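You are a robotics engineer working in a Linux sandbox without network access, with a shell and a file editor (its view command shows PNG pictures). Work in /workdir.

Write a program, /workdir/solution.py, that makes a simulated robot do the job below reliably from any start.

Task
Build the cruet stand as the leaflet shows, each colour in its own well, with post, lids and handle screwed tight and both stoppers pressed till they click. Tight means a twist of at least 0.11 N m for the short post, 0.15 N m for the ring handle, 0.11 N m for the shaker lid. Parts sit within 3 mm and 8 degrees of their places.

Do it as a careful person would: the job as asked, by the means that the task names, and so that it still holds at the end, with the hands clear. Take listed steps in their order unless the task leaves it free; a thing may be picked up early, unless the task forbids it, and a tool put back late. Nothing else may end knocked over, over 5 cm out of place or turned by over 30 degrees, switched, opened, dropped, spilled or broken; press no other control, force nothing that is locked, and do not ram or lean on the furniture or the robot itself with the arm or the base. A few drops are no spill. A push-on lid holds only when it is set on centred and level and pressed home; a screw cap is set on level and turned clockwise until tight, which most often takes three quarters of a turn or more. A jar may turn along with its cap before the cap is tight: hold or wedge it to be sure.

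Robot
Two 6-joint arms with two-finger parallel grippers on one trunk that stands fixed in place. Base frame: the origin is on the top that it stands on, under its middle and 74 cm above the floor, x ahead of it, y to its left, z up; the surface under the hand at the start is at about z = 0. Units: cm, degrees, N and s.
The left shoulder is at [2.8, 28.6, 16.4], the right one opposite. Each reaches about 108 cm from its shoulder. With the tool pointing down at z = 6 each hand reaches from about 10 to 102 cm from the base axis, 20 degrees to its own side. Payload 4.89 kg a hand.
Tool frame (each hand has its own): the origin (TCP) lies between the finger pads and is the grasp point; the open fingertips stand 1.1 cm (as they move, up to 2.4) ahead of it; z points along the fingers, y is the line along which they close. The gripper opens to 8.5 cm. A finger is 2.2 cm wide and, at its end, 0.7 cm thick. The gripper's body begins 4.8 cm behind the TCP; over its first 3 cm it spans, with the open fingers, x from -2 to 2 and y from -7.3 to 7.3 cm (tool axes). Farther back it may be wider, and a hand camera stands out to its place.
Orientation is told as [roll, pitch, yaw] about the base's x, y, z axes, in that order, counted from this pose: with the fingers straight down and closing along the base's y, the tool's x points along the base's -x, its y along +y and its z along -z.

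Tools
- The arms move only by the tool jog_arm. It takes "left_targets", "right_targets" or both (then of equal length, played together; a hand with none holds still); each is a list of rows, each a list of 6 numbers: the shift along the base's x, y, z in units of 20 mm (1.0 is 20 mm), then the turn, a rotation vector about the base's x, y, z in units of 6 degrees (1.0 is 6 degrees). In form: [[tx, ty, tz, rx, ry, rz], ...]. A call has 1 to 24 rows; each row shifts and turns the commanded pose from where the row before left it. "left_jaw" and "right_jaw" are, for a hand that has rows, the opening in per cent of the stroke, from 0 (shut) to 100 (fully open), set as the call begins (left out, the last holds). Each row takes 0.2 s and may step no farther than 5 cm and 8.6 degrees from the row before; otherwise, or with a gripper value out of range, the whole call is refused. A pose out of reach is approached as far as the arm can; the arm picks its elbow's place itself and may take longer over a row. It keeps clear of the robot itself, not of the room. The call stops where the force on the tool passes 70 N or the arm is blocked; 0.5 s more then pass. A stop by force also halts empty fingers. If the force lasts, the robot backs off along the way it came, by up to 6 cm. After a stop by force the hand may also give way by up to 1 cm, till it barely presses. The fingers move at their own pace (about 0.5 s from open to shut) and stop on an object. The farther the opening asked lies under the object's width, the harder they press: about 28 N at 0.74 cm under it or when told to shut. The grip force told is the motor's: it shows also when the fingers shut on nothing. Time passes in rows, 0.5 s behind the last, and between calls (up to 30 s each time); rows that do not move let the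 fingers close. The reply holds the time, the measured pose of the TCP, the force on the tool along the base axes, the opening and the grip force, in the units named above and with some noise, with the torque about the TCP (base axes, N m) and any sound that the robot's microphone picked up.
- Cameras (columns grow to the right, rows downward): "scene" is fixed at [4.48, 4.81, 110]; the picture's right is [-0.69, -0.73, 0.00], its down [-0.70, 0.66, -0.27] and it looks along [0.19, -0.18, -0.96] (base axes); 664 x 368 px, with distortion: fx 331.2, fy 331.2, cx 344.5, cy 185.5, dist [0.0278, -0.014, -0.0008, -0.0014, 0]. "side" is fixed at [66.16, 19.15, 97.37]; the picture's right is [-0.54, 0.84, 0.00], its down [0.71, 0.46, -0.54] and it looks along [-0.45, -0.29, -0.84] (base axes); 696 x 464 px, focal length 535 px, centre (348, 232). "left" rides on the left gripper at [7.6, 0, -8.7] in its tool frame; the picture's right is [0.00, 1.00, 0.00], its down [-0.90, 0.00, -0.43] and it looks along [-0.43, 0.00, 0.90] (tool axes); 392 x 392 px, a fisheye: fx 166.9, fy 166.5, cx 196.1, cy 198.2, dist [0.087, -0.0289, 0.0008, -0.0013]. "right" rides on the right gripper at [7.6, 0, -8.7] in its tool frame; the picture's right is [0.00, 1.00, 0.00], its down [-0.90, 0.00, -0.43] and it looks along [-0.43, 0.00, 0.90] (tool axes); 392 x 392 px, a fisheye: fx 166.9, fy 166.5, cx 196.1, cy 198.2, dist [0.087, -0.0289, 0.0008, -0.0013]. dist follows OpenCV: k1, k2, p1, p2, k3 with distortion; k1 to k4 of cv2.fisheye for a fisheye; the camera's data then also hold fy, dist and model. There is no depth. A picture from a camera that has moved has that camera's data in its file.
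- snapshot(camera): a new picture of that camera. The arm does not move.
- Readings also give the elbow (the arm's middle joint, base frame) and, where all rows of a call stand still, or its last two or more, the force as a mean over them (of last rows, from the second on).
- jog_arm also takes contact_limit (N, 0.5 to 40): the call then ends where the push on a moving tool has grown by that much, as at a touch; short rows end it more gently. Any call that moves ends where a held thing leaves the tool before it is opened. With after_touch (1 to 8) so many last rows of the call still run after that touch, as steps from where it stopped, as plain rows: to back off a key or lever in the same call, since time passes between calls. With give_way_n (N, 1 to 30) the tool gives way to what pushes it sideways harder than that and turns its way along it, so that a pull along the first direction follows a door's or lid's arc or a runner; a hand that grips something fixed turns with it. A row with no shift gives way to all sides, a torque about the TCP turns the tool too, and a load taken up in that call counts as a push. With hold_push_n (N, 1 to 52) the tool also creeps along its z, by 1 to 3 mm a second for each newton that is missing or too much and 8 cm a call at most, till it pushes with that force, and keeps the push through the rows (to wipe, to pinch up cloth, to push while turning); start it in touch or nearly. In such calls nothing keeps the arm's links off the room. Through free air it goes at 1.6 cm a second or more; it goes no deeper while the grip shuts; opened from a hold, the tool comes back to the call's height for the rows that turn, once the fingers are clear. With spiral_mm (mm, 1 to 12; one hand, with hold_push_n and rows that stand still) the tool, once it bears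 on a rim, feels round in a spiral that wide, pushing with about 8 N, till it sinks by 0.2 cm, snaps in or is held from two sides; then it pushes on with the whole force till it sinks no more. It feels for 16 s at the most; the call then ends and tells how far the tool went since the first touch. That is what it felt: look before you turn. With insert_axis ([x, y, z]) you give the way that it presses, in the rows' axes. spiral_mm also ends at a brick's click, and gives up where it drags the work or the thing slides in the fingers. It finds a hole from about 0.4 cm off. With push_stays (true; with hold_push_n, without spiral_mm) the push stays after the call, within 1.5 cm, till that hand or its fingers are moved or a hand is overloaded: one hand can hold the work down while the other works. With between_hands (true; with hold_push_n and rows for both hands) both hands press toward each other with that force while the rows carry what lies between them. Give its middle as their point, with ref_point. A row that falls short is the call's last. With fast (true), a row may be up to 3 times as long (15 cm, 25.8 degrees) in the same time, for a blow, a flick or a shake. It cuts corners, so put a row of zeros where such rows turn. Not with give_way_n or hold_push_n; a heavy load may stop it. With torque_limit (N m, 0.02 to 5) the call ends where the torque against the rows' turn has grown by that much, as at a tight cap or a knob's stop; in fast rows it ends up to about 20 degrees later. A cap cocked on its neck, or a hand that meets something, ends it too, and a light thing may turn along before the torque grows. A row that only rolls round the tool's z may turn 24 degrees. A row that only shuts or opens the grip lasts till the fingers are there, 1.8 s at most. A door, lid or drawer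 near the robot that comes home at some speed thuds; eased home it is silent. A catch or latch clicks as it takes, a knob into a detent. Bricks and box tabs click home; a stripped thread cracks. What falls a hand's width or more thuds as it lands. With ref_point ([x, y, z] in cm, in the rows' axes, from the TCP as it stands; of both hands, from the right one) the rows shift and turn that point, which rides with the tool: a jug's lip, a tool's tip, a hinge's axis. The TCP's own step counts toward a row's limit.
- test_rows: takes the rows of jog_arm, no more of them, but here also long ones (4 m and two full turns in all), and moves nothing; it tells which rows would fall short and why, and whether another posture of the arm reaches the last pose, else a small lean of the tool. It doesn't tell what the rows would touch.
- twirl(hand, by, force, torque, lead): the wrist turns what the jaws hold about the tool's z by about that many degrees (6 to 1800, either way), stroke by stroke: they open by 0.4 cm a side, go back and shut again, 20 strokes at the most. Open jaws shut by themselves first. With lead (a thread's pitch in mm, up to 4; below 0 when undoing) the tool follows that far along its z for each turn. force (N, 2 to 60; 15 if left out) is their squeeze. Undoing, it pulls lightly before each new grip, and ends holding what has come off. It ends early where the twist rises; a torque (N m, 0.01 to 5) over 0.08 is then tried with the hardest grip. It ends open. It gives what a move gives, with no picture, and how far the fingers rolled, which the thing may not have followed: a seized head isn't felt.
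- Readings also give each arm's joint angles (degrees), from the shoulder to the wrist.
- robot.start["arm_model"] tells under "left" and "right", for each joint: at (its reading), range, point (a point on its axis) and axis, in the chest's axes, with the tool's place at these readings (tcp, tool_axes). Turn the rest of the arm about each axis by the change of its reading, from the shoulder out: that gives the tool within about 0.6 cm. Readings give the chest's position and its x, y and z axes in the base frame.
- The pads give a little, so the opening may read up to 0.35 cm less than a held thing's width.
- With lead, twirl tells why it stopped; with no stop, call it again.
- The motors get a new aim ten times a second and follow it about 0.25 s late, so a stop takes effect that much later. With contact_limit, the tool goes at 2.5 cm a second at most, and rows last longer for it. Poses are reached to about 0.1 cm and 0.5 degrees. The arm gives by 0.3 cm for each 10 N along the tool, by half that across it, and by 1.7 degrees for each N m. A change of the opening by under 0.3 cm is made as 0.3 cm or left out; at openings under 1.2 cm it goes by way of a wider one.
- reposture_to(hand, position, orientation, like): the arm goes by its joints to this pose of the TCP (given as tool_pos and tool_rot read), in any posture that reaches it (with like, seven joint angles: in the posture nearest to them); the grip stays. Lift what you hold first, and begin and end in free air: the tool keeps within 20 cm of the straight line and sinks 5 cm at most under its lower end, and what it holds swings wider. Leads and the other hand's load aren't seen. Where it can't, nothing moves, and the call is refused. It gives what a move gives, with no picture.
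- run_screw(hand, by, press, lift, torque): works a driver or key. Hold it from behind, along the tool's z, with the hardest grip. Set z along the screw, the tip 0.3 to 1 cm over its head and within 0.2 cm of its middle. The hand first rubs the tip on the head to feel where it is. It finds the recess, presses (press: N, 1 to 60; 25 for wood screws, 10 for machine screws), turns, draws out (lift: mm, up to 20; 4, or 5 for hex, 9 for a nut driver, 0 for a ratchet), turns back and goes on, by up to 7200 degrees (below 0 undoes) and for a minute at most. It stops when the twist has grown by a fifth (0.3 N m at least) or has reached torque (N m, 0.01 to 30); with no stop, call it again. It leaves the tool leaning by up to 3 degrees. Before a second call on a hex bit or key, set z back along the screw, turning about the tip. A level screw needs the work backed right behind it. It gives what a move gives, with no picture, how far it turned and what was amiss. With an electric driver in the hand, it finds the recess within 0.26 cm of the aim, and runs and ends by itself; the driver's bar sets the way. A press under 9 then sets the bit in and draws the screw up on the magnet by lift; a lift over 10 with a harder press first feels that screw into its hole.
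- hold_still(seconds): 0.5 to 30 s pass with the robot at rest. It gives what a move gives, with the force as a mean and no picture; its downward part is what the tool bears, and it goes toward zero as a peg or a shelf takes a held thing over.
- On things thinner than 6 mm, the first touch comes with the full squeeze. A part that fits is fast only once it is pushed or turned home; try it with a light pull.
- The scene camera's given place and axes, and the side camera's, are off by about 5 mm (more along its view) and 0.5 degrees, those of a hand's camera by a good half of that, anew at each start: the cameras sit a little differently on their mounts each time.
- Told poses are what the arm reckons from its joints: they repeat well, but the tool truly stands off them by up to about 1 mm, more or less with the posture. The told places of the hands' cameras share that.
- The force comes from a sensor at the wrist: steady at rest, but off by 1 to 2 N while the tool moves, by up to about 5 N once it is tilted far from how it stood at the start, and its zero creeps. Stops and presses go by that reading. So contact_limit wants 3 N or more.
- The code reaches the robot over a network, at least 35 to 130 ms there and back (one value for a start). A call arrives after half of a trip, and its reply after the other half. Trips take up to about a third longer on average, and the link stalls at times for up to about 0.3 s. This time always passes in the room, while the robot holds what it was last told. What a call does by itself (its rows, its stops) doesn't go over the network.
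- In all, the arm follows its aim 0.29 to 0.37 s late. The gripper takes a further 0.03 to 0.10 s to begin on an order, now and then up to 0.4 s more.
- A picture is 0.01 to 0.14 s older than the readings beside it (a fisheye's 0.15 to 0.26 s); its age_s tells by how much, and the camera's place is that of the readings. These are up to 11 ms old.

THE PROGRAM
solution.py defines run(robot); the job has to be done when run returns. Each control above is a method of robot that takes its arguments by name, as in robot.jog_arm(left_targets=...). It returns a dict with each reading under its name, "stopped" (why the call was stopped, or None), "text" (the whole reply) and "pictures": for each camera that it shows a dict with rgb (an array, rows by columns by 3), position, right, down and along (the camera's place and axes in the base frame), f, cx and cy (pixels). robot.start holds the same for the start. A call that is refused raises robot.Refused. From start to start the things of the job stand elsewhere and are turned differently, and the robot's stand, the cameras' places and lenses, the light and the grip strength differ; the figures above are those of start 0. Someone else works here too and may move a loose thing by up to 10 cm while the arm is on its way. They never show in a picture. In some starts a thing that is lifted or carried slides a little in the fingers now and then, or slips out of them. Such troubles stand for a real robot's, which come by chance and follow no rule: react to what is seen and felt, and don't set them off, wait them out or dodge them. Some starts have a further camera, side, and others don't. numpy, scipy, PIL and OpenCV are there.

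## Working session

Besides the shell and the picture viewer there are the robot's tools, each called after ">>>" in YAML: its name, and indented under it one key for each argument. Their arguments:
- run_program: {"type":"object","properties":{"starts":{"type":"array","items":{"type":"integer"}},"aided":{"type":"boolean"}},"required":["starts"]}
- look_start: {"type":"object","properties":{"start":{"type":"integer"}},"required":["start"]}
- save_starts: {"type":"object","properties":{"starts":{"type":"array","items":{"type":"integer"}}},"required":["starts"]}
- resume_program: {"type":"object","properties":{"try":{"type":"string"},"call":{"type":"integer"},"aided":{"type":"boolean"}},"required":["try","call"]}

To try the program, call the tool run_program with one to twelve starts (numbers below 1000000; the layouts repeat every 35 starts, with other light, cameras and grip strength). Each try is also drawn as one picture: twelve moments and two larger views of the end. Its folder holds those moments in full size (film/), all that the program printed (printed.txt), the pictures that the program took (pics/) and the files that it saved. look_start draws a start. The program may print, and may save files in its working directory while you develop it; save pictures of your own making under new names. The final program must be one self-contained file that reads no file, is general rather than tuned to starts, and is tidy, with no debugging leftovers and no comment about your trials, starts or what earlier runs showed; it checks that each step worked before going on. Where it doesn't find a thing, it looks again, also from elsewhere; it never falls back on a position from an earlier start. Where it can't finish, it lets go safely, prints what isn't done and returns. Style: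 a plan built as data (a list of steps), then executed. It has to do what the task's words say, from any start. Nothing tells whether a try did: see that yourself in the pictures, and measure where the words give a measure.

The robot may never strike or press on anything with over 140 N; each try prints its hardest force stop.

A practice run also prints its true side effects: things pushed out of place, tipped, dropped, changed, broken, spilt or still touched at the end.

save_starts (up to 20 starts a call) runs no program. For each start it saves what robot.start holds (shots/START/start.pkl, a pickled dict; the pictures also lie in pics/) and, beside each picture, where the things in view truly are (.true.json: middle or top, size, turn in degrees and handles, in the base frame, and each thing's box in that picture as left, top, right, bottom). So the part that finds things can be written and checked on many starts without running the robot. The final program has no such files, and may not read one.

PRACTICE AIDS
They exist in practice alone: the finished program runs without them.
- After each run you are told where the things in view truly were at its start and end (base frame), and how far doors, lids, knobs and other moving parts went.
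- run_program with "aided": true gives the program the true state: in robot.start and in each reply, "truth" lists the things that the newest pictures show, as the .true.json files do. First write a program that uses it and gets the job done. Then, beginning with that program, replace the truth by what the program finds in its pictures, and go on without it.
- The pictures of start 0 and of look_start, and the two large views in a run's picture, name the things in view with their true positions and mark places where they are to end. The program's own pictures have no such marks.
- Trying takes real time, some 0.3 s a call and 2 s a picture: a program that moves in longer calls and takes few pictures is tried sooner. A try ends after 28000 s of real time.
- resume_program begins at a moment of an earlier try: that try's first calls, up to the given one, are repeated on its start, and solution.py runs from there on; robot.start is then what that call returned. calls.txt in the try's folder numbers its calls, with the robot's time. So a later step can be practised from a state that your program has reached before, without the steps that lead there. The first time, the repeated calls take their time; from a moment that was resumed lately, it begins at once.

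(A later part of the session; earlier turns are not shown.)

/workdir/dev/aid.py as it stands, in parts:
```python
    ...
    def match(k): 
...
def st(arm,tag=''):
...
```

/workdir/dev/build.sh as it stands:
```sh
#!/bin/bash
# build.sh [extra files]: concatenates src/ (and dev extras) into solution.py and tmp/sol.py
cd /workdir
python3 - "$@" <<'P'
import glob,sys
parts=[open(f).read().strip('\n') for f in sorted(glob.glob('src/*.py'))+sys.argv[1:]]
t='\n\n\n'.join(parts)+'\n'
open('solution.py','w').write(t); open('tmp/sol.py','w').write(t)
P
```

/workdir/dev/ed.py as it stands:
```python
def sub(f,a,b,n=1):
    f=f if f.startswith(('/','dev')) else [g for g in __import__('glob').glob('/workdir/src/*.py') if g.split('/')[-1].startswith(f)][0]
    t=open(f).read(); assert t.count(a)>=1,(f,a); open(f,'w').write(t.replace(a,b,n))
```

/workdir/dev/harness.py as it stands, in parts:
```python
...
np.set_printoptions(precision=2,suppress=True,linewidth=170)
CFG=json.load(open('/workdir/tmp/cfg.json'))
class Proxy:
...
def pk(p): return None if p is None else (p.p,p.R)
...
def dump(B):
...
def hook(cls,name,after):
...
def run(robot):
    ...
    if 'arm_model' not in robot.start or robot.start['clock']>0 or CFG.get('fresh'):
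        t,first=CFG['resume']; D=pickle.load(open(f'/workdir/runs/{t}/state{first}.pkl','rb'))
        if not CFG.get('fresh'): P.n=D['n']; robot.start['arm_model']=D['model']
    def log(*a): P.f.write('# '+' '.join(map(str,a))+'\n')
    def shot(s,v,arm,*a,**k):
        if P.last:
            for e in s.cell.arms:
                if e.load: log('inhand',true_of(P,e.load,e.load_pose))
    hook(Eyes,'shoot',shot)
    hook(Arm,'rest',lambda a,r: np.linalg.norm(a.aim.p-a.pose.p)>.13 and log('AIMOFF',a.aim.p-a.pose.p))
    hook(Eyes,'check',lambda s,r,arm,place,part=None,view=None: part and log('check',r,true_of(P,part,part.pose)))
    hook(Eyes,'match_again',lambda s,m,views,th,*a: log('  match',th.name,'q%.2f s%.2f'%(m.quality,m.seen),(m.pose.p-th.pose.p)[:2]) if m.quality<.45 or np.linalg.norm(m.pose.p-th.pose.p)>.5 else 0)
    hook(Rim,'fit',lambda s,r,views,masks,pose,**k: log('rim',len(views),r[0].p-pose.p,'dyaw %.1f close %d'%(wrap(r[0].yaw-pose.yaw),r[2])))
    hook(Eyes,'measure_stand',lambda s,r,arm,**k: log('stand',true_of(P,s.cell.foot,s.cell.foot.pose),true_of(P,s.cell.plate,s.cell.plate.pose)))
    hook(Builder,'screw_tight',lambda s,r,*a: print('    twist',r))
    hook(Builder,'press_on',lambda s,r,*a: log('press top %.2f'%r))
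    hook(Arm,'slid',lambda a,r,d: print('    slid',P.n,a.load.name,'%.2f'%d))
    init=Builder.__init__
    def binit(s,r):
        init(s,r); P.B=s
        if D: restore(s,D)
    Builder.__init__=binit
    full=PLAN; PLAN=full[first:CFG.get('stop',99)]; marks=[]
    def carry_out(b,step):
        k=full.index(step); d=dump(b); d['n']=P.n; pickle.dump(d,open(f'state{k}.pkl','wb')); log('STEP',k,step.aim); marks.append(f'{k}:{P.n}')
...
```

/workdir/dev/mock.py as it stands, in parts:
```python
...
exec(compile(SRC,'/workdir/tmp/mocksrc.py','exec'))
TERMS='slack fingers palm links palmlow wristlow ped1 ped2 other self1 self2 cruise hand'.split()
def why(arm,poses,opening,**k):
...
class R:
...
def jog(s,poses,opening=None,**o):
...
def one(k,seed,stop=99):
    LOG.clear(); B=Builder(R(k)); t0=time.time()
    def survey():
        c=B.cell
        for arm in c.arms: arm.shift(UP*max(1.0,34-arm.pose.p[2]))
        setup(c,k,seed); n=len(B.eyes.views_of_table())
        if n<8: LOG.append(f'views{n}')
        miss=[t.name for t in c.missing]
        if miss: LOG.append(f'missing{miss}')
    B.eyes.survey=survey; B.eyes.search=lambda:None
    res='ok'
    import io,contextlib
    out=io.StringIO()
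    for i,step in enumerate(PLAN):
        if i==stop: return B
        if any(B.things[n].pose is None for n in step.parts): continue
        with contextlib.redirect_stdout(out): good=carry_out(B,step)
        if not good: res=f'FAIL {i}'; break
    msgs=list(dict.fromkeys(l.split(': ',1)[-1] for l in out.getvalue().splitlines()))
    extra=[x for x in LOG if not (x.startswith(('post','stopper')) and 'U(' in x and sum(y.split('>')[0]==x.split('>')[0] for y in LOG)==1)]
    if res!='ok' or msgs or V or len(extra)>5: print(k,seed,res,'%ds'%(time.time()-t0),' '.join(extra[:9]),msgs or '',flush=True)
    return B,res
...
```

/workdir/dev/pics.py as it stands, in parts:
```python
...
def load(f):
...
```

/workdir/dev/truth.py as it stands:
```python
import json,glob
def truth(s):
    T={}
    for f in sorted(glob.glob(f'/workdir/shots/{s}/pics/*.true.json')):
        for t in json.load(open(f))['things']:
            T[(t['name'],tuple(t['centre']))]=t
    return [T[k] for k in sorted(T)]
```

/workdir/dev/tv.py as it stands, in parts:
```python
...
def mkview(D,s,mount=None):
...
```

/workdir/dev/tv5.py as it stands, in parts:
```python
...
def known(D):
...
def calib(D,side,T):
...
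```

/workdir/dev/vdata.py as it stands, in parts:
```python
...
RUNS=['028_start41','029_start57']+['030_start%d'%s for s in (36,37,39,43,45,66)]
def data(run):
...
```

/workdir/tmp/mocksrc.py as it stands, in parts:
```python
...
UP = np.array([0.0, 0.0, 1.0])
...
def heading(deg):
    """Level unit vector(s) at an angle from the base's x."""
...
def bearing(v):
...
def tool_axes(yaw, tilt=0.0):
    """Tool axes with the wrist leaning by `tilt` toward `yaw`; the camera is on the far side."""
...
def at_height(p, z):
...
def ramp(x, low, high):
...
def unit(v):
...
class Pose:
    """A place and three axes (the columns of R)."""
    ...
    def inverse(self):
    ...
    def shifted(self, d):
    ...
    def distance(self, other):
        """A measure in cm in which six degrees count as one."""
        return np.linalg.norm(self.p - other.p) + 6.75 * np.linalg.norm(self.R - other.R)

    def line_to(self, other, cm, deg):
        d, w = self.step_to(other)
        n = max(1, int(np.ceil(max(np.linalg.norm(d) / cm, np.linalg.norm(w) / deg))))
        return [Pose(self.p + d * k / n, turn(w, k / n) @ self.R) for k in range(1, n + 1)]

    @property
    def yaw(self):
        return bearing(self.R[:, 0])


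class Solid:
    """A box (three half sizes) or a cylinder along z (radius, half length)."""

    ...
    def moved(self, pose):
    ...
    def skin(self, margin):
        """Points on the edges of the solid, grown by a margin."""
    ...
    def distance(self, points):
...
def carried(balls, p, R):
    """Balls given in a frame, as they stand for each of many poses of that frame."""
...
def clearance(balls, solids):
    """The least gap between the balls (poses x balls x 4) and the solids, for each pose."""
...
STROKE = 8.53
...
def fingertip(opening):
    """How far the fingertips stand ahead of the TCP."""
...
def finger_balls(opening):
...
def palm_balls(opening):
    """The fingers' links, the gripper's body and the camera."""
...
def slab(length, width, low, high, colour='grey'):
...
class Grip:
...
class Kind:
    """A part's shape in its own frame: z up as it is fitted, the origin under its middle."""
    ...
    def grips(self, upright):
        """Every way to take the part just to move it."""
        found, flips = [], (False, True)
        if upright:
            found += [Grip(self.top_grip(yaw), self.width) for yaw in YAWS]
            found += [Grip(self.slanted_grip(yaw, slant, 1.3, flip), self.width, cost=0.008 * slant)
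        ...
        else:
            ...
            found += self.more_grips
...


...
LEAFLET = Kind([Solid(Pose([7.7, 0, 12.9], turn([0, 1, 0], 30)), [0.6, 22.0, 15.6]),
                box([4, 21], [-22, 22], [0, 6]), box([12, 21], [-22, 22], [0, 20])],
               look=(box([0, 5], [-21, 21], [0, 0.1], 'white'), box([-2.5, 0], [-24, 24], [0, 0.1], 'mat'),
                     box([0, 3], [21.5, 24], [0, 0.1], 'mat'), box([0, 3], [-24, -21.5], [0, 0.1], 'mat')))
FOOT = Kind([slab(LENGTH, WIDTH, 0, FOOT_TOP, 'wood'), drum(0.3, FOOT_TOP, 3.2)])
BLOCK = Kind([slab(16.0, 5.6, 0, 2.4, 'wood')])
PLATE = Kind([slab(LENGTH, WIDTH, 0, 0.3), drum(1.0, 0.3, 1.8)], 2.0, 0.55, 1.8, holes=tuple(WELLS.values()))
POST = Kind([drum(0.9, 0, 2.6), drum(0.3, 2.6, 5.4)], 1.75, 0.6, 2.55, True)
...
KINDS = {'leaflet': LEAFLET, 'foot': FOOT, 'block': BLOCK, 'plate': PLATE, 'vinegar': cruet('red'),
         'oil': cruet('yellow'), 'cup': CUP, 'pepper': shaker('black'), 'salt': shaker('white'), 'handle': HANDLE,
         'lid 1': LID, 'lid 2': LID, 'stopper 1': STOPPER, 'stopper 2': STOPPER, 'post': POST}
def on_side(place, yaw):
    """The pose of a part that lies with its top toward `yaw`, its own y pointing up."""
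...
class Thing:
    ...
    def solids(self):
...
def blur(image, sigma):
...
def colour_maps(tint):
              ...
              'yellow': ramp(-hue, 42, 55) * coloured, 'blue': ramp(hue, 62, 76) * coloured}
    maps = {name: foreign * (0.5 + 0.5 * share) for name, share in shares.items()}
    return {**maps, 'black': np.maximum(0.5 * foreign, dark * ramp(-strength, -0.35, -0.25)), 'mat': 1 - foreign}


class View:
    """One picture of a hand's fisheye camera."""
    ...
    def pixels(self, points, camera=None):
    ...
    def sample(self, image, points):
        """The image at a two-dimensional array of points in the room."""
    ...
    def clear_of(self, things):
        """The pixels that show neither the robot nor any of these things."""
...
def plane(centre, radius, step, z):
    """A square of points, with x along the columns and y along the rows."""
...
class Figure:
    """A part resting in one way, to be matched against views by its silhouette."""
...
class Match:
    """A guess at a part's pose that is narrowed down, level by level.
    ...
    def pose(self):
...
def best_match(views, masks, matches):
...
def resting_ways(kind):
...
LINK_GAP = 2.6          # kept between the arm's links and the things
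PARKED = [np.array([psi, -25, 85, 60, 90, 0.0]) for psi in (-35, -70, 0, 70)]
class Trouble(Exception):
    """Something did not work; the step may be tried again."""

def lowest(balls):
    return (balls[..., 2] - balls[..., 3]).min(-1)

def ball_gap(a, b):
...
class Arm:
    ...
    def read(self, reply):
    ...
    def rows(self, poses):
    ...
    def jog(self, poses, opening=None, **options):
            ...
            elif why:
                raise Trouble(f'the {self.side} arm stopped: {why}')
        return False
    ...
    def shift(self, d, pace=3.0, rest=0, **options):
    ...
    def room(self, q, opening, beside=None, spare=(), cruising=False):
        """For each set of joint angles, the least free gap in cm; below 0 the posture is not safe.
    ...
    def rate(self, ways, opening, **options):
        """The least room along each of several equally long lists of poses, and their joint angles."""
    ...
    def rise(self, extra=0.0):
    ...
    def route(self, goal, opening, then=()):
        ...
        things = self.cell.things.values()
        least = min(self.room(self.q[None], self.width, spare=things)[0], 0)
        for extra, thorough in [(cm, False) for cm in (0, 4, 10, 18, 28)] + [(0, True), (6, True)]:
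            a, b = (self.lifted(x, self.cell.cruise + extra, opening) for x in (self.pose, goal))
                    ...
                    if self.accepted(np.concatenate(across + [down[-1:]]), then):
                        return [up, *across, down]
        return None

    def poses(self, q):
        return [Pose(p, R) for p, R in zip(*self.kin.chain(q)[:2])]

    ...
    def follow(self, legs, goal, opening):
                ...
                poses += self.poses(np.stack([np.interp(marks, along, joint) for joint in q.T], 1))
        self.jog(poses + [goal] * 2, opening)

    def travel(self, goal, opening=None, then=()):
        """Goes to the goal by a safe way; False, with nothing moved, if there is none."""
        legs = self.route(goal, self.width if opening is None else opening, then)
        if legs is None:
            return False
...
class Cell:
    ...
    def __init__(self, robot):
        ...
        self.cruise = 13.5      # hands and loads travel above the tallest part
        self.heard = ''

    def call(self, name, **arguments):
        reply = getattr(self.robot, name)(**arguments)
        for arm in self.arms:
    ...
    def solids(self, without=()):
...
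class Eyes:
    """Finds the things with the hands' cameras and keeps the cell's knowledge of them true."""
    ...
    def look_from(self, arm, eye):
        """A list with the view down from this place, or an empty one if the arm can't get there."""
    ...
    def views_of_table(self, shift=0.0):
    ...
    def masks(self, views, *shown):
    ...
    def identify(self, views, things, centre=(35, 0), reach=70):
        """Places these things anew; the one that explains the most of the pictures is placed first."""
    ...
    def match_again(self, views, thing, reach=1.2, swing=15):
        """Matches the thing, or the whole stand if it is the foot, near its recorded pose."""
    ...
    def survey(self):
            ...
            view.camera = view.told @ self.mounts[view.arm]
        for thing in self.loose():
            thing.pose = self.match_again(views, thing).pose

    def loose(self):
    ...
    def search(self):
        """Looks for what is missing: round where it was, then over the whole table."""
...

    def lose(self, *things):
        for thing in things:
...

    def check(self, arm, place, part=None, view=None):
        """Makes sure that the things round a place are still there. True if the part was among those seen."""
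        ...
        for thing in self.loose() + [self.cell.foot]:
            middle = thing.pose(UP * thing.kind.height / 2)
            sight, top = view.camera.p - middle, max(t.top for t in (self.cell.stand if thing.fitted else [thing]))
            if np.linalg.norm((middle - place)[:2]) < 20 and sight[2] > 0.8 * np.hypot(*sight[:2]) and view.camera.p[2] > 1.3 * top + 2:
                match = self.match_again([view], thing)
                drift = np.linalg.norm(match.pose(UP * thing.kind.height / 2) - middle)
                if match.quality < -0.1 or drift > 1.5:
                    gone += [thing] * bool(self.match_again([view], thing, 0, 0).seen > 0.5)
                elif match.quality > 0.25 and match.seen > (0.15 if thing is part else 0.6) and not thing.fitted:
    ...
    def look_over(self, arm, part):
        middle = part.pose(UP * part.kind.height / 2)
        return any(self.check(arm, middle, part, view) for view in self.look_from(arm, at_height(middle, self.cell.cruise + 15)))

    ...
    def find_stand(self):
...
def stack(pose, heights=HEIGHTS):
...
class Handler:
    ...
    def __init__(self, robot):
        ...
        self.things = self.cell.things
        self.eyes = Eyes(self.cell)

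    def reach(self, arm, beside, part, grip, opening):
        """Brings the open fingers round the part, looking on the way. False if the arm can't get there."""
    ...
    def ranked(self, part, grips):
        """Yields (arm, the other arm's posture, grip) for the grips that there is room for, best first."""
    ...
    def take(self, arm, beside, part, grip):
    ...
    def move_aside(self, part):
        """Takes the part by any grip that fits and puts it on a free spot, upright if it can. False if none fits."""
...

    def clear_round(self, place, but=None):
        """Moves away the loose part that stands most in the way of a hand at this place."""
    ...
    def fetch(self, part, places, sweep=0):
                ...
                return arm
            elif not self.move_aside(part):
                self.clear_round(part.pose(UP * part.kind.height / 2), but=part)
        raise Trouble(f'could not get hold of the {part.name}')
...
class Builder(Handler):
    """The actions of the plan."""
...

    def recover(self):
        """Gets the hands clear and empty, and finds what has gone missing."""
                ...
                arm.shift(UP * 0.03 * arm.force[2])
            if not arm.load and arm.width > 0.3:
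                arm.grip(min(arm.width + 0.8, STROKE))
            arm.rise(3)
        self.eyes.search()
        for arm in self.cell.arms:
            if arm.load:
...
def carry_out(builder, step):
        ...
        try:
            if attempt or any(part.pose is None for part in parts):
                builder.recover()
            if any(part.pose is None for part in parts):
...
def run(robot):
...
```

```bash
cd /workdir && cat > tmp/s2.py <<'E'
import pickle,numpy as np
np.set_printoptions(precision=0,suppress=True)
bad=pickle.load(open('tmp/bad.pkl','rb'))
def m(k):
    a,b=k.split('-')
    if b in('sh','up'): return 2.7 if a in('fing','links','body','cam') else 2.0
    if b in('osh','orest'): return 2.6
    if b=='ped': return 2
    if b=='trunk': return .4
    return 1
import collections
rest=[(tag,n,min(f,key=lambda k:f[k][1]-m(k)),round(min(f[k][1]-m(k) for k in f),1),q) for tag,n,f,q in bad if min(f[k][1]-m(k) for k in f)>0]
print(len(bad),len(rest),'row1',sum(r[1]==0 for r in rest))
for r in rest:
    if r[1]: print(*r)
E
python3 tmp/s2.py
```

```text
420 44 row1 0
self 8 body-w1 4.7 [-45. -53. 133.  81.  90. -78.]
self 12 fing-sh 4.5 [-44. -55. 132.  78.  90.  36.]
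self 17 links-sh 1.9 [-42. -53. 143.  90.  90.  77.]
self 9 links-sh 3.7 [-69. -56. 139.  85.  79. -74.]
self 15 fing-sh 0.0 [-63. -41. 136.  73.  94. -19.]
self 5 body-w1 4.7 [-58. -55. 128.  80.  78. -60.]
self 10 links-sh 0.7 [-43. -52. 142.  84.  79. -96.]
self 13 links-sh 4.0 [-46. -53. 138.  85.  90. -52.]
self 5 body-w1 4.7 [-46. -53. 135.  83.  76. -70.]
self 17 body-w1 4.1 [ -42.  -57.  144.  101.  112. -118.]
self 12 fing-sh 0.1 [-62. -44. 139.  75.  84.  -0.]
self 17 links-sh 1.3 [ -46.  -53.  147.   94.   90. -118.]
self 10 links-sh 3.8 [-46. -54. 138.  85.  90. -53.]
self 10 fing-sh 4.0 [-44. -55. 133.  78.  90. -71.]
self 9 body-w1 4.7 [-44. -53. 135.  83.  90. -21.]
self 10 fing-sh 0.2 [-71. -56. 130.  62.  85.  -1.]
self 20 fing-ped 0.9 [ 14. -20. 148.  94. 114. -27.]
self 14 links-sh 0.8 [-70. -56. 143.  87.  90. -93.]
self 19 links-ped 3.8 [ -64.  -56.  149.  105.  103. -130.]
self 10 fing-sh 3.8 [-45. -54. 135.  81.  90. -88.]
self 11 fing-sh 4.0 [-43. -54. 135.  81.  90. -55.]
self 21 fing-ped 0.8 [-58.  25. 135.  74.  98.  -3.]
self 14 links-sh 0.3 [-42. -58. 143.  85.  90. -80.]
self 12 links-sh 3.0 [-41. -54. 140.  86.  90.  51.]
self 13 fing-ped 3.5 [-45. -54. 133.  77. 105. -75.]
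self 23 w2-up 0.4 [  33.  -55.  159.  120.  103. -142.]
self 7 fing-sh 4.6 [-47. -53. 138.  85.  90.  21.]
self 15 cam-sh 1.2 [-45. -53. 146.  92.  90. -36.]
self 6 body-w1 4.7 [-68. -55. 129.  72.  75. -88.]
self 8 body-w1 4.7 [-53. -54. 136.  92.  86. -32.]
self 2 body-w1 4.7 [-53. -55. 131.  84.  67. -62.]
trunk 23 w3-osh 0.7 [ 74.   7. 108. 115.  90. 102.]
trunk 16 w3-osh 0.0 [ 71.   6. 101.  84. 119. 120.]
trunk 8 w3-osh 0.1 [ 72.   6. 103.  92. 120.  96.]
other 14 w3-osh 0.7 [ 69.  11.  90.  88. 119. 115.]
other 12 w3-orest 1.2 [ 70.   4. 105. 115. 129.  86.]
other 14 w2-osh 0.4 [ 70.  19.  78.  78. 109. -18.]
other 22 fore-orest 2.2 [ 69.  48.  45.  82. 117. 114.]
other 17 w3-orest 0.3 [59. 30. 74. 97. 67. 74.]
other 19 fing-osh 0.1 [58. 32. 80. 89. 57. 54.]
other 23 cam-ped 1.6 [ 71.  65.  35.  96. 110. 101.]
other 23 links-ped 1.2 [ 70.  67.  27.  94.  90. 168.]
other 21 w2-ped 0.3 [ 75.  54.  61. 163. 125.  30.]
other 15 w2-orest 1.5 [ 76.  27.  83.  61. 115.   4.]
```

```bash
cd /workdir && python3 - <<'E'
import sys; sys.path.insert(0,'dev')
from ed import sub
sub('50','''        outer = np.concatenate([links[:, 28:], palm], 1)
        gaps = [room[ok], clearance(fingers, self.cell.solids(spare)) - 0.1, clearance(palm, solids) - 0.4,
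                clearance(links, solids) - LINK_GAP, lowest(palm) - 0.4, lowest(links[:, 28:]) - 2.0,
                clearance(outer, self.cell.pedestals) - 2.0, clearance(links[:, 15:28], self.cell.pedestals) - 2.0,
                ball_gap(np.concatenate([links[:, 11:], palm], 1), other) - 2.5,
                ball_gap(outer, links[:, :11]) - 1.8, ball_gap(palm, links[:, 15:23]) - 1.0]
        if cruising:
            hand = np.concatenate([fingers, palm], 1)
''','''        hand = np.concatenate([fingers[:, ::6], palm], 1)
        outer = np.concatenate([links[:, 15:], hand], 1)
        gaps = [room[ok], clearance(fingers, self.cell.solids(spare)) - 0.1, clearance(palm, solids) - 0.4,
                clearance(links, solids) - LINK_GAP, lowest(palm) - 0.4, lowest(links[:, 28:]) - 2.0,
                clearance(outer, self.cell.pedestals) - 2.3, ball_gap(links[:, 28:], links[:, :11]) - 2.2,
                np.minimum(ball_gap(links[:, 11:15], other), ball_gap(outer, other)) - 2.9,
                ball_gap(hand, links[:, :11]) - 2.7, ball_gap(palm, links[:, 15:23]) - 1.0]
        if cruising:
''')
E
cat > tmp/st.py <<'E'
import sys; sys.path.insert(0,'dev')
from mock import *
def load(run,step):
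    D=pickle.load(open(f'/workdir/runs/{run}/state{step}.pkl','rb')); k=int(run.split('start')[1])%35; B=Builder(R(k)); c=B.cell
    c.outline,c.wall,c.cruise=D['outline'],D['wall'],D['cruise']
    for n,d in D['things'].items():
        for a,v in d.items(): setattr(B.things[n],a,(v and Pose(*v)) if a=='pose' else v)
    for arm in c.arms: arm.jog(arm.poses(PARKED[0][None]))
    return B
def grips(B,name):
    part=B.things[name]; s=f'{name} {part.pose.p[:2]} {part.pose.R[:,2]}'
    for arm in B.cell.arms:
        G=part.kind.grips(part.upright); best=[arm.rate([stack(part.pose@g.pose)],g.opening,beside=PARKED[0],spare=[part])[0][0] for g in G]
        g=G[int(np.argmax(best))]; s+=f' | {arm.side} w{g.opening:.1f} n{sum(np.array(best)>0)} '+why(arm,stack(part.pose@g.pose),g.opening,beside=PARKED[0],spare=[part])
    print(s)
if __name__=='__main__':
    B=load(sys.argv[1],int(sys.argv[2])); grips(B,sys.argv[3]); print({n:(t.pose.p,round(t.pose.yaw)) for n,t in B.things.items() if n in sys.argv[3:]})
E
python3 tmp/st.py 041_start6 12 'stopper 2' block
```

```text
stopper 2 [29.1 45.4] [0.2 1.  0. ] | left w4.0 n0 fingers -0.4 block | right w3.8 n0 other -3.5
{'block': (array([25.5, 41.3,  0. ]), 98), 'stopper 2': (array([29.1, 45.4,  1.2]), 168)}
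```

```bash
cd /workdir && python3 - <<'E'
import sys; sys.path.insert(0,'dev')
from ed import sub
sub('30','shifts: tuple = (-1.0, 1.0) ','shifts: tuple = (-1, 1, 1.65)')
sub('30','(0, -0.5, 0.5), (0, 25','(0, -0.5, 0.5, -0.95, 0.95), (0, 25')
sub('30','''cost = 0.4 + 0.008 * abs(lean) + 0.4 * bool(shift)''','''cost = 0.4 + 0.008 * abs(lean) + 0.8 * abs(shift)''')
sub('30','''(50 if erects else 90)) + 0.4 * bool(shift)''','''(50 if erects else 90)) + 0.4 * min(abs(shift), 1.65)''')
E
cat > tmp/mc.py <<'E'
import sys; sys.path.insert(0,'dev')
from mock import *
rng=np.random.default_rng(0); blk=BLOCK.solids
for name in('stopper 1','post','handle','cup','salt','oil'):
    K=KINDS[name]; G=K.grips(False); res=[]
    for _ in range(150):
        yaw=rng.uniform(0,360); P=on_side([rng.uniform(-3,3),15,K.axis_height],yaw)
        pts=np.concatenate([s.moved(P).skin(0) for s in K.solids]); pts=pts[pts[:,2]<2.4]; gap=rng.uniform(-.15,.8); P=P.shifted([0,2.8+gap-pts[:,1].min(),0])
        best=-9
        for g in G:
            W=stack(P@g.pose,(0,1,2)); p=np.array([w.p for w in W]); Rr=np.array([w.R for w in W]); pb=carried(palm_balls(g.opening),p,Rr)
            best=max(best,min(clearance(carried(finger_balls(g.opening),p,Rr),blk).min()-.1,clearance(pb,blk).min()-.4,lowest(pb).min()-.4))
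            if best>0: break
        res.append((best,yaw%360,gap))
    res=np.array(res); print(name,len(G),'fail',(res[:,0]<=0).mean().round(2),res[res[:,0]<=0][:6].tolist() and res[res[:,0]<=0][:6].round(1).tolist())
E
python3 tmp/mc.py;  python3 tmp/st.py 041_start6 12 'stopper 2'
```

```text
stopper 1 148 fail 0.04 [[-0.2, 23.8, -0.1], [-0.0, 319.7, -0.0], [-0.1, 146.3, -0.1], [-0.2, 152.1, -0.1], [-0.2, 152.5, -0.0], [-0.1, 322.8, -0.1]]
post 148 fail 0.03 [[-0.1, 337.2, 0.0], [-0.4, 342.0, -0.1], [-0.0, 154.3, -0.1], [-0.3, 339.2, -0.0], [-0.0, 190.0, 0.0]]
handle 104 fail 0.0 []
cup 148 fail 0.0 []
salt 148 fail 0.0 []
oil 112 fail 0.13 [[-0.7, 191.6, 0.0], [-0.6, 358.1, 0.2], [-0.5, 353.1, 0.5], [-0.2, 351.5, 0.7], [-0.1, 6.7, 0.7], [-0.5, 188.3, 0.3]]
stopper 2 [29.1 45.4] [0.2 1.  0. ] | left w3.2 n0 fingers -0.2 block | right w3.8 n0 other -3.5
{'stopper 2': (array([29.1, 45.4,  1.2]), 168)}
```

```bash
cd /workdir && python3 - <<'E'
import sys,json; sys.path.insert(0,'dev')
from ed import sub
sub('30',"BLOCK = Kind([slab(16.0, 5.6, 0, 2.4, 'wood')])","BLOCK = Kind([slab(16.0, 5.6, 0, 2.4, 'wood')], tips=0.8)")
sub('80','''    def clear_round(self, place, but=None):''','''    def slide_block(self, place):
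        """Slides the parts block a little way from a place right beside it, once only. False if it can't."""
        block = self.things['block']
        if block.pose is None or self.block_moved or block.solids()[0].distance(place) > 3:
            return False
        solid, half = block.solids()[0], BLOCK.solids[0].half
        nearest = solid.pose(np.clip(solid.pose.inverse()(place), -half, half))
        ways = [2.5 * heading(bearing(nearest - place) + angle) for angle in (0, 35, -35)]
        ways = [d for d in ways if min(s.distance(solid.skin(0) + d).min() for s in self.cell.solids([block]) + self.cell.pedestals) > 0.1]
        grips = [Grip(Pose([x, 0, BLOCK.tips + fingertip(2 * half[1])], tool_axes(yaw)), 2 * half[1], cost=0.05 * abs(x))
                 for x in range(-6, 7, 2) for yaw in (0, 180)]
        for arm, beside, grip in self.ranked(block, grips * bool(ways)):
            there = block.pose.shifted(ways[0]) @ grip.pose
            if arm.rate([stack(there)], grip.opening, beside=beside, spare=[block])[0][0] > 0 and self.take(arm, beside, block, grip):
                self.block_moved = True
                arm.shift(ways[0], 0.4, contact_limit=8)
                block.pose, arm.load = arm.load_pose, None
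                arm.grip(grip.opening)
                arm.rise()
                return True
        return False

    def clear_round(self, place, but=None):''')
sub('80','''        self.eyes = Eyes(self.cell)
''','''        self.eyes = Eyes(self.cell)
        self.block_moved = False
''')
sub('80','''            elif not self.move_aside(part):
                self.clear_round(part.pose(UP * part.kind.height / 2), but=part)''','''            elif not self.move_aside(part) and not self.slide_block(part.middle):
                self.clear_round(part.middle, but=part)''')
sub('30','''    @property
    def top(self):
        return max(s.skin''','''    @property
    def middle(self):
        return self.pose(UP * self.kind.height / 2)

    @property
    def top(self):
        return max(s.skin''')
sub('70','''            middle = thing.pose(UP * thing.kind.height / 2)
''','''            middle = thing.middle
''')
sub('70','''        middle = part.pose(UP * part.kind.height / 2)
        return any(self.check(arm, middle, part, view) for view in self.look_from(arm, at_height(middle, self.cell.cruise + 15)))''','''        views = self.look_from(arm, at_height(part.middle, self.cell.cruise + 15))
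        return any(self.check(arm, part.middle, part, view) for view in views)''')
json.dump({"watch":0,"fresh":1,"resume":["041_start6",2],"stop":3,"do":"for a in B.cell.arms: a.rise(12)\ns=max((B.things['stopper 1'],B.things['stopper 2']),key=lambda t:t.pose.p[1])\ntry: print(B.slide_block(s.middle))\nexcept Trouble as e: print(e)"},open('tmp/cfg.json','w'))
E
dev/build.sh dev/harness.py
```

```text
(no output)
```

>>> run_program:
  starts: [6]
  aided: true

```text
start 6: the program ran to its end; ended at 32 s after 18 calls; force stops 0; side effects: none; picture: runs/044_start6/film.png
truly, at the start (base frame, cm): cruet stand foot middle [21.6, 8.3, 1.6], turned -78.0 degrees; guard plate middle [35.9, -19.1, 0.9], turned 153.0 degrees; oil cruet middle [-5.0, -19.5, 2.5], turned 43.0 degrees; vinegar cruet middle [36.5, 21.0, 5.9], turned -19.0 degrees; salt shaker middle [-4.3, -10.0, 3.5], turned 137.0 degrees; pepper shaker middle [35.3, 28.8, 3.5], turned 128.0 degrees; toothpick cup middle [16.5, -11.4, 3.1], turned -10.0 degrees; short post middle [36.1, 12.7, 0.9], turned 48.0 degrees; ring handle middle [3.3, 21.4, 0.6], turned 105.0 degrees; shaker lid middle [19.4, -40.8, 0.9], turned -136.0 degrees; shaker lid middle [6.1, 11.9, 0.9], turned -34.0 degrees; cruet stopper middle [36.5, 4.2, 1.3], turned 12.0 degrees; cruet stopper middle [29.4, 47.3, 1.2], turned -22.0 degrees; leaflet middle [54.4, 14.0, 13.3], turned -90.0 degrees; parts block middle [25.4, 41.4, 1.2], turned -82.0 degrees
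truly, at the end (base frame, cm): cruet stand foot middle [21.6, 8.3, 1.6], turned -78.0 degrees; guard plate middle [35.9, -19.1, 0.9], turned 153.0 degrees; oil cruet middle [-5.0, -19.5, 2.5], turned 43.0 degrees; vinegar cruet middle [36.5, 21.0, 5.9], turned -19.0 degrees; salt shaker middle [-4.3, -10.0, 3.5], turned 137.0 degrees; pepper shaker middle [35.3, 28.8, 3.5], turned 128.0 degrees; toothpick cup middle [16.5, -11.4, 3.1], turned -10.0 degrees; short post middle [36.1, 12.7, 0.9], turned 48.0 degrees; ring handle middle [3.3, 21.4, 0.6], turned 105.0 degrees; shaker lid middle [19.4, -40.8, 0.9], turned -136.0 degrees; shaker lid middle [6.1, 11.9, 0.9], turned -34.0 degrees; cruet stopper middle [36.5, 4.2, 1.3], turned 12.0 degrees; cruet stopper middle [29.4, 47.3, 1.2], turned -22.0 degrees; parts block middle [22.9, 41.1, 1.2], turned -82.0 degrees; leaflet middle [54.4, 14.0, 13.3], turned -90.0 degrees
True
Not done: screw the post onto the foot
calls 2:0 end 18 robot 32 s real 13 s
```

```bash
cd /workdir && sed -i 's/distance(place) > 3:/distance(place) > 4:/' src/80_skills.py && cat > tmp/crop.py <<'E'
"""crop.py run x y z size [n] [first last] : crops round a place from the run's hand pictures"""
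import sys,json,glob,os; sys.path.insert(0,'dev')
from mock import *
from PIL import Image,ImageDraw
def pics(run,a=0,b=9999):
    for f in sorted(glob.glob(f'/workdir/runs/{run}/pics/*.json'),key=lambda f:int(os.path.basename(f).split('_')[0])):
        n=int(os.path.basename(f).split('_')[0])
        if f.endswith(('left.json','right.json')) and a<=n<=b:
            d=json.load(open(f)); d['rgb']=np.array(Image.open(f[:-4]+'png').convert('RGB')); yield n,d
if __name__=='__main__':
    run=sys.argv[1]; c=np.array(list(map(float,sys.argv[2:5]))); size=float(sys.argv[5]); N=int(sys.argv[6]); rng=list(map(int,sys.argv[7:9])) or [0,9999]
    L=[]
    for n,d in pics(run,*rng):
        cam=Pose(d['position'],np.stack([d[k] for k in('right','down','along')],1)); v=unit(c-cam.p)
        if v@cam.R[:,2]>.55: L.append((n,d,cam,np.linalg.norm(c-cam.p),-v[2]))
    L=[l for l in L if l[4]>.6][:N]; W=190; im=Image.new('RGB',(W*min(len(L),6),W*((len(L)+5)//6)))
    for j,(n,d,cam,r,s) in enumerate(L):
        V_=View.__new__(View); V_.camera=cam; V_.focus=np.array([d['f'],d['fy']]); V_.centre=np.array([d['cx'],d['cy']]); V_.lens=np.r_[d['dist'][::-1],1]
        t=Image.fromarray(cv2.remap(d['rgb'],V_.pixels(plane(c,size,2*size/W,c[2])[::-1]).astype(np.float32),None,cv2.INTER_CUBIC)); ImageDraw.Draw(t).text((2,2),f'{n} d{r:.0f}',fill='red'); im.paste(t,(j%6*W,j//6*W))
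    im.save('/workdir/tmp/crop.png')
E
python3 tmp/crop.py 041_start13 43.5 -5.1 0.9 6 12
```

```text
(no output)
```

View /workdir/tmp/crop.png

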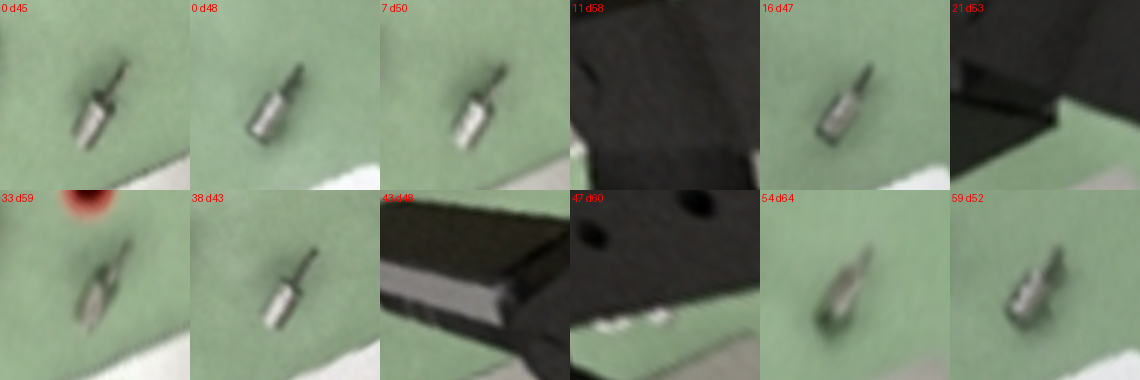

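```bash
cd /workdir && python3 - <<'E'
s=open('dev/harness.py').read()
s=s.replace("""    hook(Eyes,'shoot',shot)
""","""    hook(Eyes,'shoot',shot)
    VI=open('views.pkl','wb'); vinit=View.__init__
    def vi(s,picture,mount,balls,solids):
        vinit(s,picture,mount,balls,solids); fr=sys._getframe(1); st=[]
        while fr and fr.f_code.co_name!='carry_out': st.append(fr.f_code.co_name); fr=fr.f_back
        pickle.dump(dict(n=P.n,picture=picture,mount=pk(mount),balls=balls,solids=[(pk(x.pose),x.half) for x in solids],truth=P.last,stack=st,
            things={n:(pk(t.pose),t.fitted) for n,t in P.B.things.items()}),VI); VI.flush()
    View.__init__=vi
""")
open('dev/harness.py','w').write(s)
E
cat dev/vdata.py dev/tv5.py | cut -c1-220; df -h /workdir | tail -1; du -sh runs
```

```text
import sys,pickle,glob; sys.path[:0]=['/workdir/tmp','/workdir/dev']
import numpy as np
from truth import truth
RUNS=['028_start41','029_start57']+['030_start%d'%s for s in (36,37,39,43,45,66)]
def data(run):
    D=pickle.load(open(f'/workdir/runs/{run}/data.pkl','rb')); D['layout']=int(run.split('start')[1])%35; D['truth']=truth(D['layout']); return D
from tv2 import *
np.set_printoptions(precision=2,suppress=True,linewidth=150)
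def tp(D,n): return true_pose([t for t in D['truth'] if TRUE_NAMES.get(t['name'])==n][0])
def known(D):
    T={n:Thing(n) for n in KINDS}
    for t in D['truth']:
        n=TRUE_NAMES.get(t['name'])
        if n in T: T[n].pose=true_pose(t)
    return T
def calib(D,side,T):
    V=[mkview(D,s) for s in D['shots'] if s['tag']=='foot' and s['side']==side]
    M=[v.clear_of([t for t in T.values() if t.name!='foot']) for v in V]
    P,mount,close=FOOT_RIM.fit(V,M,T['foot'].pose,mount=Pose([0,0,0]))
    return V,M,P,mount,close
if __name__=='__main__':
 for run in RUNS:
    D=data(run); T=known(D)
    for side in ('left','right'):
        t0=time.time(); V,M,P,mount,close=calib(D,side,T); t1=time.time()-t0
        for v in V: v.camera=v.told@mount
        single=np.array([(lambda Q:np.r_[Q.p[:2]-P.p[:2],Q.yaw-P.yaw])(FOOT_RIM.fit([v],[m],P)[0]) for v,m in zip(V,M)])
        W=[mkview(D,s,mount) for s in D['shots'] if s['tag']=='plate' and s['side']==side]
        pl=[PLATE_RIM.fit([w],[w.clear_of([t for t in T.values() if t.name!='plate'])],T['plate'].pose) for w in W]
        print(run[4:],side[0],'mount',mount.p,Rotation.from_matrix(mount.R).as_rotvec(degrees=True),'foot',P.p[:2]-T['foot'].pose.p[:2],round(wrap(P.yaw-T['foot'].pose.yaw),2),int(close),'sd',single.std(0),
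          'wells',np.array([well_contrast(V,M,P),well_contrast(V,M,P.turned(UP,180))]),'plate',*[np.r_[Q.p[:2]-T['plate'].pose.p[:2],wrap(Q.yaw-T['plate'].pose.yaw),c] for Q,_,c in pl])
/dev/vda        252G  2.6G   79G   4% /
1.1G	runs
```

```bash
cd /workdir && sed -n 1,20p dev/tv2.py | cut -c1-240; cat > tmp/v1.py <<'E'
import sys; sys.path[:0]=['dev','tmp']
from crop import *
np.set_printoptions(precision=2)
def views(run,ns):
    return [View(d,Pose([0,0,0]),np.array([[0,0,200,1.]]),[]) for n,d in pics(run) if n in ns]
Vs=views('041_start13',(7,16,38,59)); c=np.array([43.5,-5.1,.9]); rows=[]
for v in Vs:
    P=plane(c,5,.06,.9)[::-1]; t=v.sample(v.tint,P)
    rows.append(np.concatenate([np.hypot(t[...,0],t[...,1])*5,.5+t[...,2]*.6,v.sample(v.maps['grey'],P)],0))
Image.fromarray(np.uint8(np.clip(np.concatenate(rows,1),0,1)*255)).save('tmp/crop.png')
for rest in resting_ways(POST):
    m=best_match(Vs,[v.free for v in Vs],[Match(Figure(POST,rest),c,2)]); print(m.gain,m.quality,m.pose.p)
E
python3 tmp/v1.py
```

```text
from tv import *
def find(V,T,th,centre=(35,0),reach=70):
    M=[v.clear_of([t for t in T.values() if t is not th]) for v in V]; k=th.kind
    G=guesses(V,M,k,centre,reach); b=best_match(V,M,list(G))
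    return [b]+[g for g in G if g is not b] if b else []
def err(D,th):
    n=th.name.split()[0]; c=th.pose(UP*th.kind.height/2)
    L=[t for t in D['truth'] if TRUE_NAMES.get(t['name'])==n]
    if n=='leaflet': c=th.pose([9.65,0,0])
    t=min(L,key=lambda t:np.hypot(*(c-t['centre'])[:2])); d=(c-t['centre'])[:2]
    y=th.pose.yaw if th.upright else bearing(th.pose.R[:,2])
    return d,wrap(y-t['yaw']),(t['tilt']>45)==th.upright
def identify(D,V,verbose=True):
    T={n:Thing(n) for n in KINDS}; out=[]
    hope={t:sum(4*np.prod(np.sort(s.half)[-2:]) for s in t.kind.solids)*1.3 for t in T.values()}; fresh={}
    while hope:
        th=max(hope,key=hope.get)
        if th not in fresh:
            fresh[th]=R=find(V,T,th); hope[th]=R[0].gain if R else 0; continue
        R=fresh[th]; del hope[th]; fresh={}
1.6583311420930995 0.34217111485224677 [42.98 -6.22  0.  ]
1.4704241110497236 0.2360440373223029 [42.15 -7.44  0.88]
```

View /workdir/tmp/crop.png

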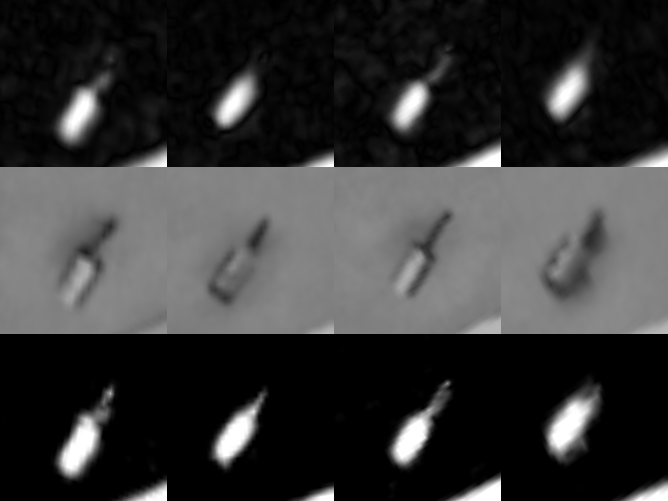

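```bash
cd /workdir && cat dev/tv.py | cut -c1-200 | head -14; python3 - <<'E'
import sys; sys.path[:0]=['dev']
from vdata import *
import collections
print(collections.Counter(s['tag'] for s in data(RUNS[2])['shots']))
E
```

```text
import sys,time; sys.path[:0]=['/workdir/tmp','/workdir/dev']
from vdata import *; from sol import *; import sol; from mont import montage; from overlay import draw_solid
exec(open('/workdir/dev/aid.py').read().split('class Eyes')[0])
def mkview(D,s,mount=None):
    S=D['start']; B=[]; ped=[]
    for side in ('left','right'):
        K=Kinematics(S['arm_model'][side],np.array(S['chest position'])); p,R,L=K.chain(s['q'][side][None])
        w=s['w'] if side==s['side'] else STROKE
        hand=np.concatenate([finger_balls(w),palm_balls(w)[:(-4 if side==s['side'] else None)]])
        L=L[0]+[0,0,0,.6]
        B+=[L if side!=s['side'] else L[:-8],carried(hand,p,R)[0]+[0,0,0,.15]]; ped.append(rod(at_height(K.base,0),K.base+UP*6.5,7.0))
    v=View(s['pic'],mount or Pose([0,0,0]),np.concatenate(B),TRUNK+ped); v.rgb=s['pic']['rgb']; v.pic=s['pic']; v.tag=s['tag']; v.side=s['side']
    return v
def show(v,mask):
Counter({'survey': 10, 'foot': 8, 'first': 4, 'plate': 4})
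```

```bash
cd /workdir && dev/build.sh && cat > dev/tv8.py <<'E'
from tv5 import *
def maps2(tint):
    m=OLD(tint); light=tint[...,2]; thin=ramp(np.minimum(-light,blur(light,2.0)-light),LO,HI)
    m['grey']=np.maximum(m['grey'],thin*(1-ramp(np.hypot(tint[...,0],tint[...,1]),.2,.3))); return m
OLD=sol.colour_maps
def job(run):
    global LO,HI
    D=data(run); T=known(D); mounts={s:calib(D,s,T)[3] for s in('left','right')}; out=[]
    for cal,(LO,HI) in[(0,(9,10)),(1,(9,10)),(1,(.08,.25)),(1,(.05,.16))]:
        sol.colour_maps=maps2
        V=[mkview(D,s,mounts[s['side']] if cal else None) for s in D['shots'] if s['tag'] in('first','survey')]; row=[]
        for n in('post','handle'):
            th=T[n]; M=[v.clear_of([t for t in T.values() if t is not th]) for v in V]; c=th.middle; y=bearing(th.pose.R[:,2]); F=[Figure(th.kind,r) for r in resting_ways(th.kind)]
            g=best_match(V,M,[Match(F[-1],c,1,y,30)]); w=[best_match(V,M,[Match(F[-1],c,2.5,y+180,60)]).gain]+[best_match(V,M,[Match(f,c,2.5)]).gain for f in F[:-1]]
            row+=[g.quality,g.gain,*w,np.linalg.norm((g.pose(UP*th.kind.height/2)-c)[:2])]
        out.append(row)
    return out
import multiprocessing as mp
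with mp.Pool(2) as p: Rz=np.array(p.map(job,RUNS))
print('q gain flip stand err | q gain flip err')
for i in range(Rz.shape[1]):
    X=Rz[:,i]; print(X.mean(0),'min q',X[:,0].min().round(2),X[:,5].min().round(2),'margins',(X[:,1]-X[:,2]).min().round(2),(X[:,1]-X[:,3]).min().round(2),(X[:,6]-X[:,7]).min().round(2))
E
OPENBLAS_NUM_THREADS=1 python3 dev/tv8.py
```

```text
q gain flip stand err | q gain flip err
[ 0.47  2.8   2.11  1.83  0.47  0.87 11.44  2.01  0.27] min q 0.13 0.6 margins -0.04 -0.02 7.26
[ 0.51  3.05  2.24  1.84  0.38  0.95 12.62  2.62  0.17] min q 0.17 0.63 margins 0.14 0.11 7.42
[ 0.69  4.09  2.83  2.25  0.38  1.06 13.96  3.62  0.18] min q 0.18 0.78 margins 0.13 0.16 7.83
[ 0.82  4.9   3.39  2.68  0.38  1.17 15.52  4.99  0.16] min q 0.22 0.93 margins 0.17 0.29 8.17
```

```bash
cd /workdir && cat >> dev/tv8.py <<'E'
for r,x in zip(RUNS,Rz[:,2]): print(r,x[:5],known(data(r))['post'].middle)
E
OPENBLAS_NUM_THREADS=1 python3 dev/tv8.py | tail -8
```

```text
028_start41 [0.7  4.23 3.32 2.23 0.11] [36.1  12.7   0.88]
029_start57 [0.72 4.19 2.16 2.2  0.31] [22.3  36.1   0.88]
030_start36 [0.18 0.95 0.82 0.79 2.12] [ 20.3  -16.9    0.88]
030_start37 [0.91 5.57 3.84 2.78 0.07] [ 36.   -16.7    0.88]
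030_start39 [0.7  4.1  2.98 2.7  0.  ] [28.8   5.7   0.88]
030_start43 [0.77 4.62 2.97 2.37 0.24] [24.4  29.1   0.88]
030_start45 [0.76 4.52 3.34 2.44 0.  ] [35.4  31.4   0.88]
030_start66 [0.76 4.55 3.21 2.52 0.17] [40.2   6.2   0.88]
```

```bash
cd /workdir && python3 - <<'E'
import sys,json; sys.path.insert(0,'dev')
from ed import sub
sub('40','''    maps = {name: foreign * (0.5 + 0.5 * share) for name, share in shares.items()}
''','''    maps = {name: foreign * (0.5 + 0.5 * share) for name, share in shares.items()}
    thin_and_dark = ramp(np.minimum(-light, blur(light, 2.0) - light), 0.08, 0.25)      # steel that mirrors the mat
    maps['grey'] = np.maximum(maps['grey'], thin_and_dark * ramp(-strength, -0.3, -0.2))
''')
sub('70','''        for thing in self.loose():
            thing.pose = self.match_again(views, thing).pose
''','''        self.identify(views, [t for t in self.things.values() if t is not self.cell.foot and t.kind is not LEAFLET])
''')
sub('70','''                match = self.match_again([view], thing)
                drift =''','''                match = self.match_again([view], thing)
                if thing is part and thing.kind.rolls:
                    self.doubt(view, thing, match)
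                drift =''')
sub('70','''    def check(self, arm, place, part=None, view=None):''','''    def doubt(self, view, part, match):
        """Gives up the plan for a part that this view shows to rest in another way than was thought."""
        rivals = [Match(Figure(part.kind, rest), part.middle, 2.5) for rest in resting_ways(part.kind)]
        rival = best_match([view], self.masks([view], part), rivals)
        alike = rival.pose.R[:, 2] @ match.pose.R[:, 2] > 0.9
        if not alike and min(rival.seen, match.seen) > 0.85 and rival.quality > 0.5 and rival.gain > 1.2 * max(match.gain, 0) + 0.5:
            part.pose = rival.pose
            raise Trouble(f'the {part.name} does not rest as it seemed to')

    def check(self, arm, place, part=None, view=None):''')
sub('70','''    def lose(self, *things):''','''    def review(self):
        """Places the stand and every loose thing anew."""
        self.find_stand()
        self.identify(self.views_of_table(), self.loose() + self.cell.missing)

    def lose(self, *things):''')
# blocked arms go back the way they came; few questions to the controller
sub('50','''        self.jog(poses + [goal] * 2, opening)
''','''        try:
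            self.jog(poses + [goal] * 2, opening)
        except Blocked:
            self.jog(poses[:np.argmin([self.pose.distance(x) for x in poses]) + 1][::-1], retreat=True)
            raise
'''.replace('self.jog(poses[:np.argmin([self.pose.distance(x) for x in poses]) + 1][::-1], retreat=True)','''passed = [self.pose] + poses[:np.argmin([self.pose.distance(x) for x in poses])][::-1]
            self.jog([x for a, b in zip(passed, passed[1:]) for x in a.line_to(b, 4.0, 7.0)])'''))
sub('50','''                raise Trouble(f'the {self.side} arm stopped: {why}')''','''                raise Blocked(f'the {self.side} arm stopped: {why}')''')
sub('50','''def lowest(balls):''','''class Blocked(Trouble):
    """An arm did not get where it was sent."""


def lowest(balls):''')
sub('50','''        least = min(self.room(self.q[None], self.width, spare=things)[0], 0)
''','''        least, refusals = min(self.room(self.q[None], self.width, spare=things)[0], 0), 0
''')
sub('50','''                        return [up, *across, down]
        return None''','''                        return [up, *across, down]
                    refusals += 1
            if refusals > 5:
                break
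        return None''')
sub('60','''        self.heard = ''
''','''        self.heard = ''
        self.whim = 0.0         # how much chance has to say in a choice, so that a failure is not repeated
        self.dice = np.random.default_rng(0)
''')
sub('60','''                    found += [''','''                    score -= self.whim * (self.dice.random(len(score)) + self.dice.random())
                    found += [''')
sub('90','''            if attempt or any(part.pose is None for part in parts):
                builder.recover()''','''            builder.cell.whim = 0.15 * attempt
            if attempt or any(part.pose is None for part in parts):
                builder.recover(thoroughly=attempt in (2, 4))''')
sub('85','''    def recover(self):''','''    def recover(self, thoroughly):''')
sub('85','''            if not arm.load and arm.width > 0.3:
                arm.grip(min(arm.width + 0.8, STROKE))
            arm.rise(3)
        self.eyes.search()
''','''            if not arm.load and arm.width > 0.3 and arm.pose.p[2] < self.cell.cruise + 3:
                arm.grip(min(arm.width + 0.8, STROKE))
            arm.rise(3)
        if thoroughly and self.cell.outline is not None:
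            self.eyes.review()
        self.eyes.search()
''')
json.dump({"watch":0},open('tmp/cfg.json','w'))
s=open('dev/mock.py').read()
s=s.replace("B.eyes.search=lambda:None","B.eyes.search=B.eyes.review=lambda:None").replace("TERMS='slack fingers palm links palmlow wristlow ped1 ped2 other self1 self2 cruise hand'","TERMS='slack fingers palm links palmlow wristlow ped wristself other self1 self2 cruise hand'")
open('dev/mock.py','w').write(s)
E
timeout 570 python3 dev/mock.py 0 34 | cut -c1-200
```

```text
1 0 ok 28s post>rL(20,-9) post>rU(52,4) lid 1>rU(34,-22) oil>rU(26,-10) stopper 2>rL(24,-2) stopper 2>rU(30,-14) 
0 0 ok 34s oil>rU(30,22) cup>rU(18,-16) lid 1>rU(18,-16) stopper 1>rL(47,-19) stopper 1>rU(18,-16) stopper 2>rL(46,-4) stopper 2>rU(46,-2) 
6 0 ok 37s lid 2>rU(28,-16) oil>rU(36,-14) stopper 1>lL(30,-8) stopper 1>lU(22,-14) stopper 2>lL(37,9) stopper 2>lU(30,26) 
11 0 ok 32s post>rL(48,-41) post>rU(20,-16) lid 2>rU(32,-22) stopper 1>rL(38,-16) stopper 1>rU(28,-16) stopper 2>rLe(41,-9) stopper 2>rU(42,0) handle>rLe(40,-16) 
14 0 ok 36s oil>rU(22,8) post>rL(55,26) post>lU(38,2) stopper 1>rL(47,-31) stopper 1>rU(46,-16) handle>rL(22,8) 
16 0 FAIL 11 32s  ['there is no room for the hand']
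22 0 ok 25s post>lL(52,51) post>lU(32,30) pepper>lU(18,16) salt>lU(18,16) oil>rU(42,-10) stopper 1>rLe(27,-15) stopper 1>rU(46,-2) 
29 0 ok 72s vinegar>rU(46,-18) plate>lU(32,-32) stopper 2>rL(47,-5) stopper 2>rU(30,-12) ['no view of the foot past the plate']
ok 34 of 35
```

```bash
cd /workdir && python3 tmp/d1.py "[(16,11)]"; python3 tmp/d4.py "[(16,'stopper 1'),(29,'foot')]"
```

```text
16 11 foot [32.5  5.5  0. ] -83 stopper 1 [18.6 39.7  1.2] [-0.3  1.   0. ] leaflet [55.8 13.8  0. ]
  place left 0.6 fingers 0.6 vinegar | n0 ped -0.2
  place right 0.6 fingers 0.6 vinegar | n0 other -6.1
```

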